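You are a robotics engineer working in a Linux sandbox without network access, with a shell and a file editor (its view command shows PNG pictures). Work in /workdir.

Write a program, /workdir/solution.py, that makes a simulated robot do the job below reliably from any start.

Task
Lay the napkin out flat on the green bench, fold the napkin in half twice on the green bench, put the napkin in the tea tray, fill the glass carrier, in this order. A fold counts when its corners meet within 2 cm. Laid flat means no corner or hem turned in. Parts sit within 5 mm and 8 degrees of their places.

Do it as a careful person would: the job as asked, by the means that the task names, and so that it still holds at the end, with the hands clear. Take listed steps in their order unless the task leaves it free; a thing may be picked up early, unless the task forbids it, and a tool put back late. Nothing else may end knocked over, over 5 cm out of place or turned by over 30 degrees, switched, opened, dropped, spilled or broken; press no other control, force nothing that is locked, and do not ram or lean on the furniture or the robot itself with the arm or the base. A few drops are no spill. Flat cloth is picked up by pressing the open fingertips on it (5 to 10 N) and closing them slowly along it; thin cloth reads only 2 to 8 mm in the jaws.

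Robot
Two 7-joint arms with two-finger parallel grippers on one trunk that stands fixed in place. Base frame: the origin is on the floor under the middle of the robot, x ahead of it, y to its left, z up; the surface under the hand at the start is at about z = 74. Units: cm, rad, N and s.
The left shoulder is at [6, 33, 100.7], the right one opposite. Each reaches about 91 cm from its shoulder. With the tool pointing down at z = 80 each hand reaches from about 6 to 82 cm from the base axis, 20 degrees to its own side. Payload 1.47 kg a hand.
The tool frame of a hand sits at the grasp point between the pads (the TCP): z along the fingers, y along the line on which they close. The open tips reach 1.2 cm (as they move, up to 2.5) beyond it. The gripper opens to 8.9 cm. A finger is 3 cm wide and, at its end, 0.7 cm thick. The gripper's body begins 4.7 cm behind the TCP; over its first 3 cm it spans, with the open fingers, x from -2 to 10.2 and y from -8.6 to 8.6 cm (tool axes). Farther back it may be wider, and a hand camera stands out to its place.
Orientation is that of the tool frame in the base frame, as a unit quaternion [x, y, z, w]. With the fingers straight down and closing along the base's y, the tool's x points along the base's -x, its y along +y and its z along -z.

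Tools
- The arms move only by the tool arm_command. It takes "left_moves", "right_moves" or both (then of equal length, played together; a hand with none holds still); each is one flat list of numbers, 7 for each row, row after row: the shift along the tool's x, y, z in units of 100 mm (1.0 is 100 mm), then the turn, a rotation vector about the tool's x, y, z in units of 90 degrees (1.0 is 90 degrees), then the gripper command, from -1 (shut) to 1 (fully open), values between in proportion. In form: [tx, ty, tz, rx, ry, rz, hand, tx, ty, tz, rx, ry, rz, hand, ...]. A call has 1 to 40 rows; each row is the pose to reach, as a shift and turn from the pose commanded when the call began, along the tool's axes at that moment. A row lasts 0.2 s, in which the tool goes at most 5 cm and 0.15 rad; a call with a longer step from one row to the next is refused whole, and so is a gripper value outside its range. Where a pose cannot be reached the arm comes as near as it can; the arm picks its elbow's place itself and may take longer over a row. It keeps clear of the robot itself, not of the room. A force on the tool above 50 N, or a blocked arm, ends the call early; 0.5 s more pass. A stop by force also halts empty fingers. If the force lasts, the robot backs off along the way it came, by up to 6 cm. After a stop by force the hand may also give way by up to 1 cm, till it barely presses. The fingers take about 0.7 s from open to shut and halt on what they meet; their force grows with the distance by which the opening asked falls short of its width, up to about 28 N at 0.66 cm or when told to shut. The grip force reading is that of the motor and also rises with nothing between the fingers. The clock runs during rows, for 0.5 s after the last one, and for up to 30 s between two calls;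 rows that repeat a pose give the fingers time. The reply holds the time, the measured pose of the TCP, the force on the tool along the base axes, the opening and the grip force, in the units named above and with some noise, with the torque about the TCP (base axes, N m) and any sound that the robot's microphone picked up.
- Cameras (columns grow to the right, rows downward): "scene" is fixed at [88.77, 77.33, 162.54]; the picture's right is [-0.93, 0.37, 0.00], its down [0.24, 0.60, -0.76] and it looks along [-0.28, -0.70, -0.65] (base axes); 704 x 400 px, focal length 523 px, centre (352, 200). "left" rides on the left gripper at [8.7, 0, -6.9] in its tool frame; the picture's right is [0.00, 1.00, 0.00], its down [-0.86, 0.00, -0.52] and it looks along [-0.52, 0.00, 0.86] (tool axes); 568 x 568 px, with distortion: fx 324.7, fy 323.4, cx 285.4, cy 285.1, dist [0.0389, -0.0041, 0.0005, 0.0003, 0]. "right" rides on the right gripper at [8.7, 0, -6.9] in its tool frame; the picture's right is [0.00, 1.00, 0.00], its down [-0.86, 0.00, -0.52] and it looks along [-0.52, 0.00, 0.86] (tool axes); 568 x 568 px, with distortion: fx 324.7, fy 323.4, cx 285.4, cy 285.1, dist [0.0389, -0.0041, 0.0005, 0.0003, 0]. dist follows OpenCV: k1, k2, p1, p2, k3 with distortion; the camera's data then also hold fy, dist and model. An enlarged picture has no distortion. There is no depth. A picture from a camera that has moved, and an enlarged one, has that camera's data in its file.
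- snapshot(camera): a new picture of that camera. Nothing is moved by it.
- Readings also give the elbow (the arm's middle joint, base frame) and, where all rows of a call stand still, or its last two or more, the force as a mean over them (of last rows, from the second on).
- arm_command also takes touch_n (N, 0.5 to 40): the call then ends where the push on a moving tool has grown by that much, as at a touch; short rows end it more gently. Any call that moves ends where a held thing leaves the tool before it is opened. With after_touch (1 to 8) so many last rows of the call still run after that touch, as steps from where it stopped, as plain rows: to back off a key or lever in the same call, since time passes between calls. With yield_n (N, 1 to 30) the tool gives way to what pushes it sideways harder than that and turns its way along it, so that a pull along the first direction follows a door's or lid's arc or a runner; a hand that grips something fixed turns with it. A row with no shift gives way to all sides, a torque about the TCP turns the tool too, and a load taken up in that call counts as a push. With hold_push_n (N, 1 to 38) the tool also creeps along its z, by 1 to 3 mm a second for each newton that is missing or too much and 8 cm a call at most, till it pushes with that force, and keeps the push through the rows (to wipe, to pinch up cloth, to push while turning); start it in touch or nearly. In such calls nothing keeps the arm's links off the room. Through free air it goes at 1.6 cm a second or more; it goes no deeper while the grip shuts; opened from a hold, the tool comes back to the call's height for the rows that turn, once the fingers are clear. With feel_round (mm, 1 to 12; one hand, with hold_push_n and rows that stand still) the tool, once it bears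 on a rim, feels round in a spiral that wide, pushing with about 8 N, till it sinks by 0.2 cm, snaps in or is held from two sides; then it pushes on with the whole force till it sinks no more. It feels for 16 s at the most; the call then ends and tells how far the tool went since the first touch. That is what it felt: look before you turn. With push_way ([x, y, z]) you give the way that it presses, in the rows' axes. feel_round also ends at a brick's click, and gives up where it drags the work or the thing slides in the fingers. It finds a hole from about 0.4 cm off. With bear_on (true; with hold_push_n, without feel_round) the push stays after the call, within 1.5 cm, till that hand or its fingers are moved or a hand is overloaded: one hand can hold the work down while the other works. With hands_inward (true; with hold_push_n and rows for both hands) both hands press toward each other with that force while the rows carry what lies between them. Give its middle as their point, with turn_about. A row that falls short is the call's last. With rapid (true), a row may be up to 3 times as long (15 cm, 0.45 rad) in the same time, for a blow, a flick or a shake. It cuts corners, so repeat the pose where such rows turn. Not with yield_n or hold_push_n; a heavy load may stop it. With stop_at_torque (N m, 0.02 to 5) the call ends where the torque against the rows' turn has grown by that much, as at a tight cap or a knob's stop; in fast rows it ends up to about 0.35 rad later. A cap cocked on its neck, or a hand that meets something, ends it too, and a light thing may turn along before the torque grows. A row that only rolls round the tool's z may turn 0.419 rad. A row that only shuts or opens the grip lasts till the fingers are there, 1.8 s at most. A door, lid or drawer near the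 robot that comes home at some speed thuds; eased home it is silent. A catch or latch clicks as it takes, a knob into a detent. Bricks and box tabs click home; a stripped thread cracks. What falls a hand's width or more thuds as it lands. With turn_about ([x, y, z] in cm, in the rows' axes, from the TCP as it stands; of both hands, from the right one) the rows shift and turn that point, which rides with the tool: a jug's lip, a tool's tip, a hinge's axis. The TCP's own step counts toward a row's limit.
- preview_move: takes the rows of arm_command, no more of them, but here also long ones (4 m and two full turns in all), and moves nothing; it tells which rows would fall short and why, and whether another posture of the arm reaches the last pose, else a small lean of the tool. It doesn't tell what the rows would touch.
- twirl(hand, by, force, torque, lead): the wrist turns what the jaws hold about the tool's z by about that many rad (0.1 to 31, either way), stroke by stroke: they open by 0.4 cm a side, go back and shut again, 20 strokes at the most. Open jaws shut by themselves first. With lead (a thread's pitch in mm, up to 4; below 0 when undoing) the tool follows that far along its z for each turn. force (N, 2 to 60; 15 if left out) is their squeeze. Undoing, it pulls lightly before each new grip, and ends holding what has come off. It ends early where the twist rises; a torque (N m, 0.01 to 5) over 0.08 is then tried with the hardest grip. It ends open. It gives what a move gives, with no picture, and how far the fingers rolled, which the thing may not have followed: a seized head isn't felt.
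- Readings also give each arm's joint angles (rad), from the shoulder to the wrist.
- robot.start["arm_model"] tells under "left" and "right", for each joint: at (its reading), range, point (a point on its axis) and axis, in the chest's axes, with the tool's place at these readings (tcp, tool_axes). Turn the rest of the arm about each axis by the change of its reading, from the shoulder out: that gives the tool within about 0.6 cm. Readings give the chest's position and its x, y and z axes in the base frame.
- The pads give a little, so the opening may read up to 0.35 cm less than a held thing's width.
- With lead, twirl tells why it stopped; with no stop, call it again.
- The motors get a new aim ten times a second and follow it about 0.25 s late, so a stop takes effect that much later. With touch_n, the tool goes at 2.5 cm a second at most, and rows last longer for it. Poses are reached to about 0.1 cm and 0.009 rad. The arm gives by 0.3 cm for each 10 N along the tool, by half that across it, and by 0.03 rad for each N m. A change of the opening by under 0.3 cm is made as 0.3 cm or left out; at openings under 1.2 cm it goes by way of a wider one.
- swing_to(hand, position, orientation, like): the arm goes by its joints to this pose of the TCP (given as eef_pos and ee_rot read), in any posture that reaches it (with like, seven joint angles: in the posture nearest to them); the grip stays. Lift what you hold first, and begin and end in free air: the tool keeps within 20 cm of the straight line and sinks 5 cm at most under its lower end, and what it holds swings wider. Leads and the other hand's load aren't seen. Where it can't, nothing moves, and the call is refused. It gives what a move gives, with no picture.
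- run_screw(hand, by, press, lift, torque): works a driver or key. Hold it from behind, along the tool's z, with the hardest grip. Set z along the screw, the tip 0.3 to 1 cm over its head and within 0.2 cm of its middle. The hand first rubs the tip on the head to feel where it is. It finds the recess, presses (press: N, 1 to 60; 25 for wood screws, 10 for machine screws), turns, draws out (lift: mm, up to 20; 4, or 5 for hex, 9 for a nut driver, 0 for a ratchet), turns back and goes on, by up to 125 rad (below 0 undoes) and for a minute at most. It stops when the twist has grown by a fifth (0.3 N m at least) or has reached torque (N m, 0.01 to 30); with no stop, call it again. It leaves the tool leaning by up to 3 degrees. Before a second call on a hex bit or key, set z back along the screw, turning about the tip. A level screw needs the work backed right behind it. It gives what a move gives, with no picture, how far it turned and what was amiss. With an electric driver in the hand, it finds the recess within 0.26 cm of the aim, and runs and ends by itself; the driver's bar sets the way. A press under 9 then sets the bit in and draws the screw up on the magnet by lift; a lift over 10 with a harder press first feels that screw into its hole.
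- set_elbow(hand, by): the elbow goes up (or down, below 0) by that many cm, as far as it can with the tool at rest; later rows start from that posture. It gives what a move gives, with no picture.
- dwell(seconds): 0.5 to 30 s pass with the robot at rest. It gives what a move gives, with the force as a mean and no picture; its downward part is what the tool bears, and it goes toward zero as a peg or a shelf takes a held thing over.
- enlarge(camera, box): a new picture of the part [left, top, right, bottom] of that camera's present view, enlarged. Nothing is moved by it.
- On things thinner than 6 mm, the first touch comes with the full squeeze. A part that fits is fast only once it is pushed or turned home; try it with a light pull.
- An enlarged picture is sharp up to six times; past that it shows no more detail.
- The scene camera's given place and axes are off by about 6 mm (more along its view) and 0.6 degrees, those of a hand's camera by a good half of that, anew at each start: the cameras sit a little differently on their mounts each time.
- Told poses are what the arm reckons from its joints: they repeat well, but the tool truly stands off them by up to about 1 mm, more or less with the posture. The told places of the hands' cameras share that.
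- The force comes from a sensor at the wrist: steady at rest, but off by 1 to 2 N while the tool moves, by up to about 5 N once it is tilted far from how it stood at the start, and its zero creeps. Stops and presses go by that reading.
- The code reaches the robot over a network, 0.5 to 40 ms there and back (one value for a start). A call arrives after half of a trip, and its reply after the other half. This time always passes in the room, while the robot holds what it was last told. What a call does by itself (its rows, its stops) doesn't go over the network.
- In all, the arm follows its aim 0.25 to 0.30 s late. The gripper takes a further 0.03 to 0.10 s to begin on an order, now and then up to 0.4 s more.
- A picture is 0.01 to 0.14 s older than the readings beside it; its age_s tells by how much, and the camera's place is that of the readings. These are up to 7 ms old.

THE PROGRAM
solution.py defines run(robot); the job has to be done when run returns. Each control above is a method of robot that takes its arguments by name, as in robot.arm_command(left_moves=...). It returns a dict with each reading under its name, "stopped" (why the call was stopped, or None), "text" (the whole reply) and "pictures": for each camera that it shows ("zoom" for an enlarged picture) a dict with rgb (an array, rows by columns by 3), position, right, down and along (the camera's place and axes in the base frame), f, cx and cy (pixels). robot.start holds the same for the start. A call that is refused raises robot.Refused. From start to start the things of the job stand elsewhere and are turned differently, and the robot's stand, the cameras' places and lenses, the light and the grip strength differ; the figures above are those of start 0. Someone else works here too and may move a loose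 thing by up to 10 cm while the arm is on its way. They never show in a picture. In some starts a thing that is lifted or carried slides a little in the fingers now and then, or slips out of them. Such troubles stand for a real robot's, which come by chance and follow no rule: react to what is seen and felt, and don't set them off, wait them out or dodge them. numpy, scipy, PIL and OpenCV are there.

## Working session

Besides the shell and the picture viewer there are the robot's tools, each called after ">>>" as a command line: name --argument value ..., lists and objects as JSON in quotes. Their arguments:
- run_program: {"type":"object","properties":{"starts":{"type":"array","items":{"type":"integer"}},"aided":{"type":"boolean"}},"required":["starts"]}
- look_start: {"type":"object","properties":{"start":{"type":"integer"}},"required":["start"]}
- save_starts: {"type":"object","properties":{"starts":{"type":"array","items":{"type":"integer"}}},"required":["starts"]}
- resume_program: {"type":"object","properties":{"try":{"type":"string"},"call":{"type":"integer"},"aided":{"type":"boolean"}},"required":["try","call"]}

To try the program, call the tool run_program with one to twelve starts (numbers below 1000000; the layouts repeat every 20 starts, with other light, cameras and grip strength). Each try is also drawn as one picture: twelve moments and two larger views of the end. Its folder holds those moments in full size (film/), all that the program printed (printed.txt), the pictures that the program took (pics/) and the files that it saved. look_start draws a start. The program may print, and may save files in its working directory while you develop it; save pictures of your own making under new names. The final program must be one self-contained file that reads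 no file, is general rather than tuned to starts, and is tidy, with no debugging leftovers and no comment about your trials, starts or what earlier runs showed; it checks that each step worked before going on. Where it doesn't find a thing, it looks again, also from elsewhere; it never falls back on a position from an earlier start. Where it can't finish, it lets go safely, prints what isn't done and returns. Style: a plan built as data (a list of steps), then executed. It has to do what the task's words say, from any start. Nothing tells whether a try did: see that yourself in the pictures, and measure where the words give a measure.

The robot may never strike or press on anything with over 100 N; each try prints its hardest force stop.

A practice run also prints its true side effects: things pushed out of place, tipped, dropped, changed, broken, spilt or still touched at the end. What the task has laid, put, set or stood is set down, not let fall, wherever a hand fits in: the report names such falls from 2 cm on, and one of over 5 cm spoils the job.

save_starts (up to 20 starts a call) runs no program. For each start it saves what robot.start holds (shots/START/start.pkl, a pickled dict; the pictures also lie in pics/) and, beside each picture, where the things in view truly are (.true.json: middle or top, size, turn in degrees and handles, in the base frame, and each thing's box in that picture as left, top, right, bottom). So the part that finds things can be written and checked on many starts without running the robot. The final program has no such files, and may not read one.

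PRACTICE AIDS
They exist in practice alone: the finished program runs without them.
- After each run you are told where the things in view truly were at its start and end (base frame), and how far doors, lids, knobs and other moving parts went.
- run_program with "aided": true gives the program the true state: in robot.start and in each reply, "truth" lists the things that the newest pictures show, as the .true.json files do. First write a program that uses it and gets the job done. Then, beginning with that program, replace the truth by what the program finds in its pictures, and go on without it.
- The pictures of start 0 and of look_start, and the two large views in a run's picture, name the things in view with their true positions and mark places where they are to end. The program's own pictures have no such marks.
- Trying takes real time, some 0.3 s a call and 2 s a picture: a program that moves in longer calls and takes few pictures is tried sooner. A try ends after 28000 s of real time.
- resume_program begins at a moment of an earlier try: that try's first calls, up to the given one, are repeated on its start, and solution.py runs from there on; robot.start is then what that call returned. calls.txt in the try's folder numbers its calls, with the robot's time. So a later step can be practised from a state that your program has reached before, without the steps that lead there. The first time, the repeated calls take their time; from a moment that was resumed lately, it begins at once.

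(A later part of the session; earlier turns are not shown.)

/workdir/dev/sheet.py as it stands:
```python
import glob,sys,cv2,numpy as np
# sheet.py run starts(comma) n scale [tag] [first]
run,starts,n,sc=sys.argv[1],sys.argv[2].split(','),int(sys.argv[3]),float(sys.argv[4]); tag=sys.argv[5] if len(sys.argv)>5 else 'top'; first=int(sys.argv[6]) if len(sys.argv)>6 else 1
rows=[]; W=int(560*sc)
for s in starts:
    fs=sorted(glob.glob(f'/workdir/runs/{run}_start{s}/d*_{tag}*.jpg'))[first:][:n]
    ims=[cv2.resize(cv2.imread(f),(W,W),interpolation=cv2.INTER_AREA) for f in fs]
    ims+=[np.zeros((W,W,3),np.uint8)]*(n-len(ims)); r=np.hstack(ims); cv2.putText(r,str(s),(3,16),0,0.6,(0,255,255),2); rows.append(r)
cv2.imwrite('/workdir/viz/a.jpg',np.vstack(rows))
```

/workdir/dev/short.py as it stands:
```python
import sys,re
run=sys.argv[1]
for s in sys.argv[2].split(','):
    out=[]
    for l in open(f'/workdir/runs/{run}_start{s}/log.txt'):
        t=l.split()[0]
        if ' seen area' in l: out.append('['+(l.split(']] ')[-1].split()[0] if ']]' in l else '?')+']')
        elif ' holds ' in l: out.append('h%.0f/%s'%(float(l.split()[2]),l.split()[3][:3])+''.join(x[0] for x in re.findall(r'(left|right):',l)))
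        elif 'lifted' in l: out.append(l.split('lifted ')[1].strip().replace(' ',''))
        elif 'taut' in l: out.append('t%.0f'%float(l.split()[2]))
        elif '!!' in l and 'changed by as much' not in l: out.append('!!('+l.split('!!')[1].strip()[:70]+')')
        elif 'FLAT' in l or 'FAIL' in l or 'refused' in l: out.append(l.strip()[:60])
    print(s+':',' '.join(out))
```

>>> run_program --starts '[0,1,2,3,4,5,6,7,8,9,10,11]' --aided true

```text
start 0: the program ran to its end; ended at 46 s after 27 calls; force stops 0; side effects: none; picture: runs/021_start0/film.png
truly, at the start (base frame, cm): napkin middle [52.0, -20.0, 76.1], its own corners [[53.4, -18.5, 74.1], [42.5, -25.2, 74.6], [46.4, -17.5, 75.2], [53.2, -22.6, 78.9]], 17% lying open; green bench top [69.8, -19.8, 74.0], turned -90.0 degrees; tea tray top [52.7, -52.9, 74.4], turned -117.0 degrees; glass carrier middle [59.7, 10.3, 80.7], turned -94.0 degrees; chai glass middle [37.0, 4.2, 78.0], turned -87.0 degrees; chai glass middle [38.1, 15.0, 78.0], turned -108.0 degrees; chai glass middle [46.2, 1.4, 78.0], turned -57.0 degrees; chai glass middle [46.2, 10.1, 78.0], turned -86.0 degrees; tea tray middle [52.7, -52.9, 75.1], turned -117.0 degrees
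truly, at the end (base frame, cm): napkin middle [50.3, -20.0, 74.1], its own corners [[34.7, -38.3, 74.1], [67.3, -36.0, 74.1], [65.8, -3.3, 74.1], [32.5, -4.5, 74.1]], 98% lying open; green bench top [69.8, -19.8, 74.0], turned -90.0 degrees; tea tray top [52.7, -52.9, 74.4], turned -117.0 degrees; glass carrier middle [59.7, 10.3, 80.7], turned -94.0 degrees; chai glass middle [37.0, 4.2, 78.0], turned -87.0 degrees; chai glass middle [38.1, 15.0, 78.0], turned -108.0 degrees; chai glass middle [46.2, 1.4, 78.0], turned -57.0 degrees; chai glass middle [46.2, 10.1, 78.0], turned -86.0 degrees

start 1: the program ran to its end; ended at 112 s after 63 calls; force stops 0; side effects: napkin is still touched; picture: runs/021_start1/film.png
truly, at the start (base frame, cm): napkin middle [52.0, -15.0, 76.1], its own corners [[53.4, -13.5, 74.1], [42.5, -20.2, 74.6], [46.4, -12.5, 75.2], [53.2, -17.6, 78.9]], 17% lying open; green bench top [69.8, -14.8, 74.0], turned -90.0 degrees; tea tray top [53.5, -45.5, 74.4], turned -85.0 degrees; glass carrier middle [61.2, 14.4, 80.7], turned -88.0 degrees; chai glass middle [36.7, 6.4, 78.0], turned -109.0 degrees; chai glass middle [37.9, 19.6, 78.0], turned -96.0 degrees; chai glass middle [45.9, 8.9, 78.0], turned -102.0 degrees; chai glass middle [48.3, 19.3, 78.0], turned -81.0 degrees; tea tray middle [53.5, -45.5, 75.1], turned -85.0 degrees
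truly, at the end (base frame, cm): napkin middle [44.8, -11.6, 75.2], its own corners [[36.3, -2.2, 74.1], [41.1, -28.5, 74.1], [61.4, -9.6, 74.1], [42.8, 3.1, 74.1]], 41% lying open; green bench top [69.8, -14.8, 74.0], turned -90.0 degrees; tea tray top [53.5, -45.5, 74.4], turned -85.0 degrees; glass carrier middle [61.2, 14.4, 80.7], turned -88.0 degrees; chai glass middle [36.7, 6.4, 78.0], turned -109.0 degrees; chai glass middle [37.9, 19.6, 78.0], turned -96.0 degrees; chai glass middle [45.9, 8.9, 78.0], turned -102.0 degrees; chai glass middle [48.3, 19.3, 78.0], turned -81.0 degrees; tea tray middle [53.5, -45.5, 75.1], turned -85.0 degrees

start 2: the program ran to its end; ended at 109 s after 75 calls; force stops 0; side effects: none; picture: runs/021_start2/film.png
truly, at the start (base frame, cm): napkin middle [47.0, -15.0, 76.1], its own corners [[48.4, -13.5, 74.1], [37.5, -20.2, 74.6], [41.4, -12.5, 75.2], [48.2, -17.6, 78.9]], 17% lying open; green bench top [64.8, -14.8, 74.0], turned -90.0 degrees; tea tray top [45.1, -46.6, 74.4], turned -67.0 degrees; glass carrier middle [56.8, 14.6, 80.7], turned -85.0 degrees; chai glass middle [32.3, 6.2, 78.0], turned -96.0 degrees; chai glass middle [34.0, 17.1, 78.0], turned -95.0 degrees; chai glass middle [43.5, 7.2, 78.0], turned -101.0 degrees; chai glass middle [43.8, 18.7, 78.0], turned -74.0 degrees; tea tray middle [45.1, -46.6, 75.1], turned -67.0 degrees
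truly, at the end (base frame, cm): napkin middle [39.4, -19.6, 74.5], its own corners [[54.2, -6.9, 74.1], [40.0, -4.7, 74.1], [48.4, -30.4, 74.1], [45.3, -30.1, 74.3]], 49% lying open; green bench top [64.8, -14.8, 74.0], turned -90.0 degrees; tea tray top [45.1, -46.6, 74.4], turned -67.0 degrees; glass carrier middle [56.8, 14.6, 80.7], turned -85.0 degrees; chai glass middle [32.3, 6.4, 78.0], turned -97.0 degrees; chai glass middle [34.0, 17.1, 78.0], turned -95.0 degrees; chai glass middle [43.5, 7.2, 78.0], turned -101.0 degrees; chai glass middle [43.8, 18.7, 78.0], turned -74.0 degrees; tea tray middle [45.1, -46.6, 75.1], turned -67.0 degrees

start 3: the program ran to its end; ended at 107 s after 62 calls; force stops 0; side effects: none; picture: runs/021_start3/film.png
truly, at the start (base frame, cm): napkin middle [42.0, -20.0, 76.1], its own corners [[43.4, -18.5, 74.1], [32.5, -25.2, 74.6], [36.4, -17.5, 75.2], [43.2, -22.6, 78.9]], 17% lying open; green bench top [59.8, -19.8, 74.0], turned -90.0 degrees; tea tray top [42.1, -53.7, 74.4], turned -85.0 degrees; glass carrier middle [51.9, 7.2, 80.7], turned -85.0 degrees; chai glass middle [28.6, 3.1, 78.0], turned -90.0 degrees; chai glass middle [27.9, 12.5, 78.0], turned -59.0 degrees; chai glass middle [36.8, 4.6, 78.0], turned -101.0 degrees; chai glass middle [39.4, 14.5, 78.0], turned -96.0 degrees; tea tray middle [42.1, -53.7, 75.1], turned -85.0 degrees
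truly, at the end (base frame, cm): napkin middle [44.6, -27.0, 74.5], its own corners [[63.9, -26.8, 74.2], [38.3, -4.8, 74.1], [53.2, -29.7, 74.1], [50.5, -35.8, 74.1]], 54% lying open; green bench top [59.8, -19.8, 74.0], turned -90.0 degrees; tea tray top [42.7, -56.6, 74.4], turned -84.0 degrees; glass carrier middle [51.9, 7.2, 80.7], turned -85.0 degrees; chai glass middle [28.6, 3.1, 78.0], turned -90.0 degrees; chai glass middle [27.9, 12.5, 78.0], turned -59.0 degrees; chai glass middle [36.8, 4.6, 78.0], turned -101.0 degrees; chai glass middle [39.4, 14.5, 78.0], turned -96.0 degrees; tea tray middle [42.7, -56.6, 75.1], turned -84.0 degrees

start 4: the program ran to its end; ended at 108 s after 63 calls; force stops 0; side effects: napkin is still touched; picture: runs/021_start4/film.png
truly, at the start (base frame, cm): napkin middle [47.0, -25.0, 76.1], its own corners [[48.4, -23.6, 74.1], [37.5, -30.2, 74.6], [41.4, -22.6, 75.2], [48.2, -27.6, 78.9]], 17% lying open; green bench top [64.8, -24.8, 74.0], turned -90.0 degrees; tea tray top [48.7, -57.6, 74.4], turned -96.0 degrees; glass carrier middle [56.2, 4.8, 80.7], turned -124.0 degrees; chai glass middle [30.8, -2.6, 78.0], turned -102.0 degrees; chai glass middle [33.7, 9.2, 78.0], turned -56.0 degrees; chai glass middle [40.4, 0.6, 78.0], turned -94.0 degrees; chai glass middle [42.4, 9.8, 78.0], turned -95.0 degrees; tea tray middle [48.7, -57.6, 75.1], turned -96.0 degrees
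truly, at the end (base frame, cm): napkin middle [52.3, -27.3, 75.0], its own corners [[61.2, -23.1, 74.1], [34.2, -36.2, 76.7], [55.9, -24.1, 74.1], [72.5, -19.1, 74.4]], 47% lying open; green bench top [64.8, -24.8, 74.0], turned -90.0 degrees; tea tray top [48.7, -57.6, 74.4], turned -96.0 degrees; glass carrier middle [56.1, 4.9, 80.7], turned -124.0 degrees; chai glass middle [30.8, -2.6, 78.0], turned -102.0 degrees; chai glass middle [33.7, 9.2, 78.0], turned -56.0 degrees; chai glass middle [40.4, 0.6, 78.0], turned -94.0 degrees; chai glass middle [42.4, 9.8, 78.0], turned -95.0 degrees; tea tray middle [48.7, -57.6, 75.1], turned -96.0 degrees

start 5: the program ran to its end; ended at 101 s after 63 calls; force stops 0; side effects: none; picture: runs/021_start5/film.png
truly, at the start (base frame, cm): napkin middle [47.0, -15.0, 76.1], its own corners [[48.4, -13.5, 74.1], [37.5, -20.2, 74.6], [41.4, -12.5, 75.2], [48.2, -17.6, 78.9]], 17% lying open; green bench top [64.8, -14.8, 74.0], turned -90.0 degrees; tea tray top [47.3, -49.9, 74.4], turned -89.0 degrees; glass carrier middle [54.3, 12.6, 80.7], turned -93.0 degrees; chai glass middle [34.7, 9.8, 78.0], turned -86.0 degrees; chai glass middle [34.6, 17.8, 78.0], turned -95.0 degrees; chai glass middle [42.7, 9.9, 78.0], turned -94.0 degrees; chai glass middle [42.1, 19.0, 78.0], turned -93.0 degrees
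truly, at the end (base frame, cm): napkin middle [49.7, -16.0, 74.2], its own corners [[67.6, -31.3, 74.1], [65.2, 1.7, 74.1], [38.5, -0.3, 74.1], [39.8, -33.4, 74.1]], 89% lying open; green bench top [64.8, -14.8, 74.0], turned -90.0 degrees; tea tray top [47.3, -49.9, 74.4], turned -89.0 degrees; glass carrier middle [54.3, 12.6, 80.7], turned -93.0 degrees; chai glass middle [34.7, 9.8, 78.0], turned -86.0 degrees; chai glass middle [34.6, 17.8, 78.0], turned -95.0 degrees; chai glass middle [42.7, 9.9, 78.0], turned -94.0 degrees; chai glass middle [42.1, 19.0, 78.0], turned -93.0 degrees

start 6: the program ran to its end; ended at 78 s after 47 calls; force stops 0; side effects: none; picture: runs/021_start6/film.png
truly, at the start (base frame, cm): napkin middle [52.0, -30.0, 76.1], its own corners [[53.4, -28.5, 74.1], [42.5, -35.2, 74.6], [46.4, -27.5, 75.2], [53.2, -32.6, 78.9]], 17% lying open; green bench top [69.8, -29.8, 74.0], turned -90.0 degrees; tea tray top [49.8, -63.3, 74.4], turned -68.0 degrees; glass carrier middle [60.7, -3.4, 80.7], turned -80.0 degrees; chai glass middle [38.9, -6.8, 78.0], turned -82.0 degrees; chai glass middle [37.1, 1.6, 78.0], turned -79.0 degrees; chai glass middle [47.6, -5.1, 78.0], turned -92.0 degrees; chai glass middle [47.8, 4.2, 78.0], turned -98.0 degrees; tea tray middle [49.8, -63.3, 75.1], turned -68.0 degrees
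truly, at the end (base frame, cm): napkin middle [49.1, -29.4, 74.1], its own corners [[32.4, -46.6, 74.1], [65.5, -44.5, 74.1], [65.1, -12.7, 74.1], [31.9, -13.8, 74.1]], 99% lying open; green bench top [69.8, -29.8, 74.0], turned -90.0 degrees; tea tray top [49.8, -63.3, 74.4], turned -68.0 degrees; glass carrier middle [60.7, -3.4, 80.7], turned -80.0 degrees; chai glass middle [38.9, -6.8, 78.0], turned -82.0 degrees; chai glass middle [37.1, 1.6, 78.0], turned -79.0 degrees; chai glass middle [47.6, -5.1, 78.0], turned -92.0 degrees; chai glass middle [47.8, 4.2, 78.0], turned -98.0 degrees

start 7: the program ran to its end; ended at 119 s after 64 calls; force stops 0; side effects: napkin is still touched; picture: runs/021_start7/film.png
truly, at the start (base frame, cm): napkin middle [42.0, -30.0, 76.1], its own corners [[43.4, -28.6, 74.1], [32.5, -35.2, 74.6], [36.4, -27.6, 75.2], [43.2, -32.6, 78.9]], 17% lying open; green bench top [59.8, -29.8, 74.0], turned -90.0 degrees; tea tray top [42.1, -59.7, 74.4], turned -106.0 degrees; glass carrier middle [49.5, 2.2, 80.7], turned -99.0 degrees; chai glass middle [27.9, -7.4, 78.0], turned -107.0 degrees; chai glass middle [27.3, 3.4, 78.0], turned -85.0 degrees; chai glass middle [36.2, -7.3, 78.0], turned -96.0 degrees; chai glass middle [35.8, 3.0, 78.0], turned -87.0 degrees; tea tray middle [42.1, -59.7, 75.1], turned -106.0 degrees
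truly, at the end (base frame, cm): napkin middle [48.4, -26.9, 74.5], its own corners [[27.8, -40.2, 74.1], [60.1, -40.5, 74.1], [63.3, -12.4, 74.1], [42.1, -12.4, 74.8]], 73% lying open; green bench top [59.8, -29.8, 74.0], turned -90.0 degrees; glass carrier middle [55.4, 6.2, 80.7], turned -100.0 degrees; chai glass middle [27.9, -7.4, 78.0], turned -107.0 degrees; chai glass middle [27.3, 3.4, 78.0], turned -85.0 degrees; chai glass middle [36.2, -7.3, 78.0], turned -96.0 degrees; chai glass middle [35.8, 3.0, 78.0], turned -87.0 degrees; tea tray middle [42.1, -59.7, 75.1], turned -106.0 degrees

start 8: the program ran to its end; ended at 104 s after 64 calls; force stops 0; side effects: none; picture: runs/021_start8/film.png
truly, at the start (base frame, cm): napkin middle [42.0, -20.0, 76.1], its own corners [[43.4, -18.6, 74.1], [32.5, -25.2, 74.6], [36.4, -17.6, 75.2], [43.2, -22.6, 78.9]], 17% lying open; green bench top [59.8, -19.8, 74.0], turned -90.0 degrees; tea tray top [40.8, -49.7, 74.4], turned -88.0 degrees; glass carrier middle [51.5, 6.3, 80.7], turned -108.0 degrees; chai glass middle [26.7, 2.4, 78.0], turned -63.0 degrees; chai glass middle [26.6, 14.1, 78.0], turned -68.0 degrees; chai glass middle [36.2, 1.6, 78.0], turned -100.0 degrees; chai glass middle [38.0, 13.0, 78.0], turned -68.0 degrees; tea tray middle [40.8, -49.7, 75.1], turned -88.0 degrees
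truly, at the end (base frame, cm): napkin middle [49.9, -11.9, 74.3], its own corners [[66.0, -28.8, 74.1], [34.0, -26.7, 74.3], [33.1, -3.1, 74.3], [55.1, -4.1, 74.1]], 74% lying open; green bench top [59.8, -19.8, 74.0], turned -90.0 degrees; tea tray top [40.9, -52.2, 74.4], turned -87.0 degrees; glass carrier middle [51.5, 6.3, 80.7], turned -108.0 degrees; chai glass middle [26.7, 2.4, 78.0], turned -63.0 degrees; chai glass middle [26.6, 14.1, 78.0], turned -68.0 degrees; chai glass middle [36.2, 1.6, 78.0], turned -100.0 degrees; chai glass middle [38.0, 13.0, 78.0], turned -68.0 degrees

start 9: the program ran to its end; ended at 125 s after 77 calls; force stops 0; side effects: none; picture: runs/021_start9/film.png
truly, at the start (base frame, cm): napkin middle [42.0, -25.0, 76.1], its own corners [[43.4, -23.5, 74.1], [32.5, -30.2, 74.6], [36.4, -22.5, 75.2], [43.2, -27.6, 78.9]], 17% lying open; green bench top [59.8, -24.8, 74.0], turned -90.0 degrees; tea tray top [42.1, -54.4, 74.4], turned -89.0 degrees; glass carrier middle [51.4, 2.5, 80.7], turned -54.0 degrees; chai glass middle [25.8, -1.6, 78.0], turned -100.0 degrees; chai glass middle [29.4, 10.1, 78.0], turned -112.0 degrees; chai glass middle [36.7, 0.2, 78.0], turned -89.0 degrees; chai glass middle [37.6, 7.6, 78.0], turned -95.0 degrees; tea tray middle [42.1, -54.4, 75.1], turned -89.0 degrees
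truly, at the end (base frame, cm): napkin middle [47.4, -23.4, 74.3], its own corners [[65.2, -39.4, 74.4], [62.7, -5.8, 74.3], [31.1, -8.1, 74.1], [31.7, -40.1, 74.1]], 93% lying open; green bench top [59.8, -24.8, 74.0], turned -90.0 degrees; glass carrier middle [51.4, 2.5, 80.7], turned -54.0 degrees; chai glass middle [25.8, -1.6, 78.0], turned -100.0 degrees; chai glass middle [29.4, 10.1, 78.0], turned -112.0 degrees; chai glass middle [36.7, 0.2, 78.0], turned -89.0 degrees; chai glass middle [37.6, 7.6, 78.0], turned -95.0 degrees

start 10: the program ran to its end; ended at 122 s after 70 calls; force stops 0; side effects: none; picture: runs/021_start10/film.png
truly, at the start (base frame, cm): napkin middle [47.0, -15.0, 76.1], its own corners [[48.4, -13.5, 74.1], [37.5, -20.2, 74.6], [41.4, -12.5, 75.2], [48.2, -17.6, 78.9]], 17% lying open; green bench top [64.8, -14.8, 74.0], turned -90.0 degrees; tea tray top [50.5, -46.9, 74.4], turned -77.0 degrees; glass carrier middle [57.4, 11.7, 80.7], turned -63.0 degrees; chai glass middle [32.4, 8.5, 78.0], turned -103.0 degrees; chai glass middle [32.0, 17.7, 78.0], turned -55.0 degrees; chai glass middle [41.9, 7.4, 78.0], turned -113.0 degrees; chai glass middle [43.4, 19.7, 78.0], turned -91.0 degrees; tea tray middle [50.5, -46.9, 75.1], turned -77.0 degrees
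truly, at the end (base frame, cm): napkin middle [47.7, -15.5, 74.1], its own corners [[65.5, 1.5, 74.1], [63.8, -32.5, 74.2], [30.9, -31.4, 74.2], [31.9, 1.9, 74.1]], 98% lying open; green bench top [64.8, -14.8, 74.0], turned -90.0 degrees; tea tray top [50.5, -46.9, 74.4], turned -77.0 degrees; glass carrier middle [57.4, 11.7, 80.7], turned -63.0 degrees; chai glass middle [32.4, 8.6, 78.0], turned -103.0 degrees; chai glass middle [32.0, 17.7, 78.0], turned -55.0 degrees; chai glass middle [41.9, 7.4, 78.0], turned -113.0 degrees; chai glass middle [43.4, 19.7, 78.0], turned -91.0 degrees; tea tray middle [50.5, -46.9, 75.1], turned -77.0 degrees

start 11: the program ran to its end; ended at 117 s after 64 calls; force stops 0; side effects: napkin is still touched; picture: runs/021_start11/film.png
truly, at the start (base frame, cm): napkin middle [52.0, -20.0, 76.1], its own corners [[53.4, -18.5, 74.1], [42.5, -25.2, 74.6], [46.4, -17.5, 75.2], [53.2, -22.6, 78.9]], 17% lying open; green bench top [69.8, -19.8, 74.0], turned -90.0 degrees; tea tray top [52.5, -49.2, 74.4], turned -72.0 degrees; glass carrier middle [61.0, 7.8, 80.7], turned -94.0 degrees; chai glass middle [36.4, 4.3, 78.0], turned -89.0 degrees; chai glass middle [39.2, 13.4, 78.0], turned -114.0 degrees; chai glass middle [48.0, 4.0, 78.0], turned -78.0 degrees; chai glass middle [49.0, 12.0, 78.0], turned -85.0 degrees; tea tray middle [52.5, -49.2, 75.1], turned -72.0 degrees
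truly, at the end (base frame, cm): napkin middle [50.2, -15.5, 74.5], its own corners [[45.4, -2.7, 74.1], [52.5, -10.7, 74.3], [69.9, -24.6, 74.2], [40.8, -29.8, 74.2]], 67% lying open; green bench top [69.8, -19.8, 74.0], turned -90.0 degrees; glass carrier middle [61.0, 7.8, 80.7], turned -94.0 degrees; chai glass middle [36.4, 4.3, 78.0], turned -89.0 degrees; chai glass middle [39.2, 13.4, 78.0], turned -114.0 degrees; chai glass middle [48.0, 4.0, 78.0], turned -78.0 degrees; chai glass middle [49.0, 12.0, 78.0], turned -85.0 degrees; tea tray middle [52.5, -49.2, 75.1], turned -72.0 degrees
```

```bash
cd /workdir && python3 dev/short.py 021 0,1,2,3,4,5,6,7,8,9,10,11 && python3 dev/sheet.py 021 0,2,4,6,8,10 7 0.45 top 1 && cp viz/a.jpg viz/b.jpg && python3 dev/sheet.py 021 1,3,5,7,9,11 7 0.45 top 1
```

```text
0: [0.17] h30/Nonr [0.2] [0.42] h7/0.0lr [0.2] t26 [0.98] 46 FLAT
1: [0.17] h31/Nonl [0.25] [0.38] h29/8.0lr [0.43] h27/188lr [0.32,0.25] t27 [0.62] h27/188lr [0.32] t27 [0.32] h26/188lr [0.29] t32 [0.41] 112 FAIL the napkin did not come to lie flat
2: [0.17] h30/Nonr [0.0] [0.17] h47/Nonr [0.77] [0.36] h13/188lr [0.39] h21/188lr [0.27,0.32] t23 [0.56] h6/188lr [0.32] t23 [0.58] [0.58] h6/188lr [0.27,0.2] t27 [0.49] [0.49] 109 FAIL the napkin did not come to lie flat
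3: [0.17] h30/Nonl [0.2] [0.44] h25/180lr [0.27] t29 [0.5] h23/180lr [0.27] t29 [0.52] h23/180lr [0.27] t25 [0.52] h21/180lr [0.54] 107 FAIL the napkin did not come to lie flat
4: [0.17] h30/Nonr [0.23] [0.29] h26/0.0lr [0.34] h24/180lr [0.51] h27/180lr [0.36] h14/0.0lr [0.28] t36 [0.64] h23/0.0lr [0.92,0.23] t28 [0.62] h23/0.0lr [0.47] 108 FAIL the napkin did not come to lie flat
5: [0.17] h30/Nonl [0.23] [0.36] h26/180lr [0.36] t30 [0.7] h15/0.0lr [0.74] h2/0.0lr [1.07,0.21] t25 [0.87] h1/0.0lr [1.07,0.21] t23 [0.89] 101 FAIL the napkin did not come to lie flat
6: [0.17] h30/Nonr [0.22] [0.73] h7/180lr [0.53] h4/180lr [0.22] t26 [0.94] h4/180lr [0.14,0.22] t25 [0.99] 78 FLAT
7: [0.17] h32/Nonl [0.16] [0.29] h33/180lr [0.31] h29/180lr [0.7,1.09] t26 [0.49] h25/180lr [0.2] t36 [0.36] h25/0.0lr [0.35,1.01] t24 [0.73] 119 FAIL the napkin did not come to lie flat
8: [0.17] h30/Nonr [0.24] [0.35] h25/0.0lr [0.38] h24/180lr [0.35] h26/180lr [0.44] h23/180lr [0.61] t32 [0.53] h13/0.0lr [0.54] h8/0.0lr [0.2,0.37] t21 [0.74] 104 FAIL the napkin did not come to lie flat
9: [0.17] h31/Nonl [0.2] [0.5] h25/180lr [0.24] t25 [0.48] h27/0.0lr [0.2] t31 [0.78] h6/0.0lr [0.28] t26 [0.67] h9/180lr [0.69] h13/180lr [0.2,0.24] t31 [0.93] 125 FAIL the napkin did not come to lie flat
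10: [0.17] h30/Nonr [0.25] [0.34] h25/180lr [0.42] h31/0.0lr [0.43] h17/0.0lr [0.43] [0.43] h11/180lr [0.2,0.25] t21 [0.81] h3/180lr !!(stopped in row 2 (right hand): the held thing left the tool; the comma) [0.2,0.07] !!(stopped in row 2 (right hand): the held thing left the tool; the comma) [0.82] h12/180lr [0.2] t26 [0.98] 122 FLAT
11: [0.17] h31/Nonl [0.26] [0.35] h31/180lr [0.37] h29/0.0lr [0.16,0.29] t33 [0.42] h8/180lr [0.26] t27 !!(stopped in row 10 (left hand): the held thing left the tool; the comma) [0.39] h26/180lr [0.26] t29 [0.67] 117 FAIL the napkin did not come to lie flat
```

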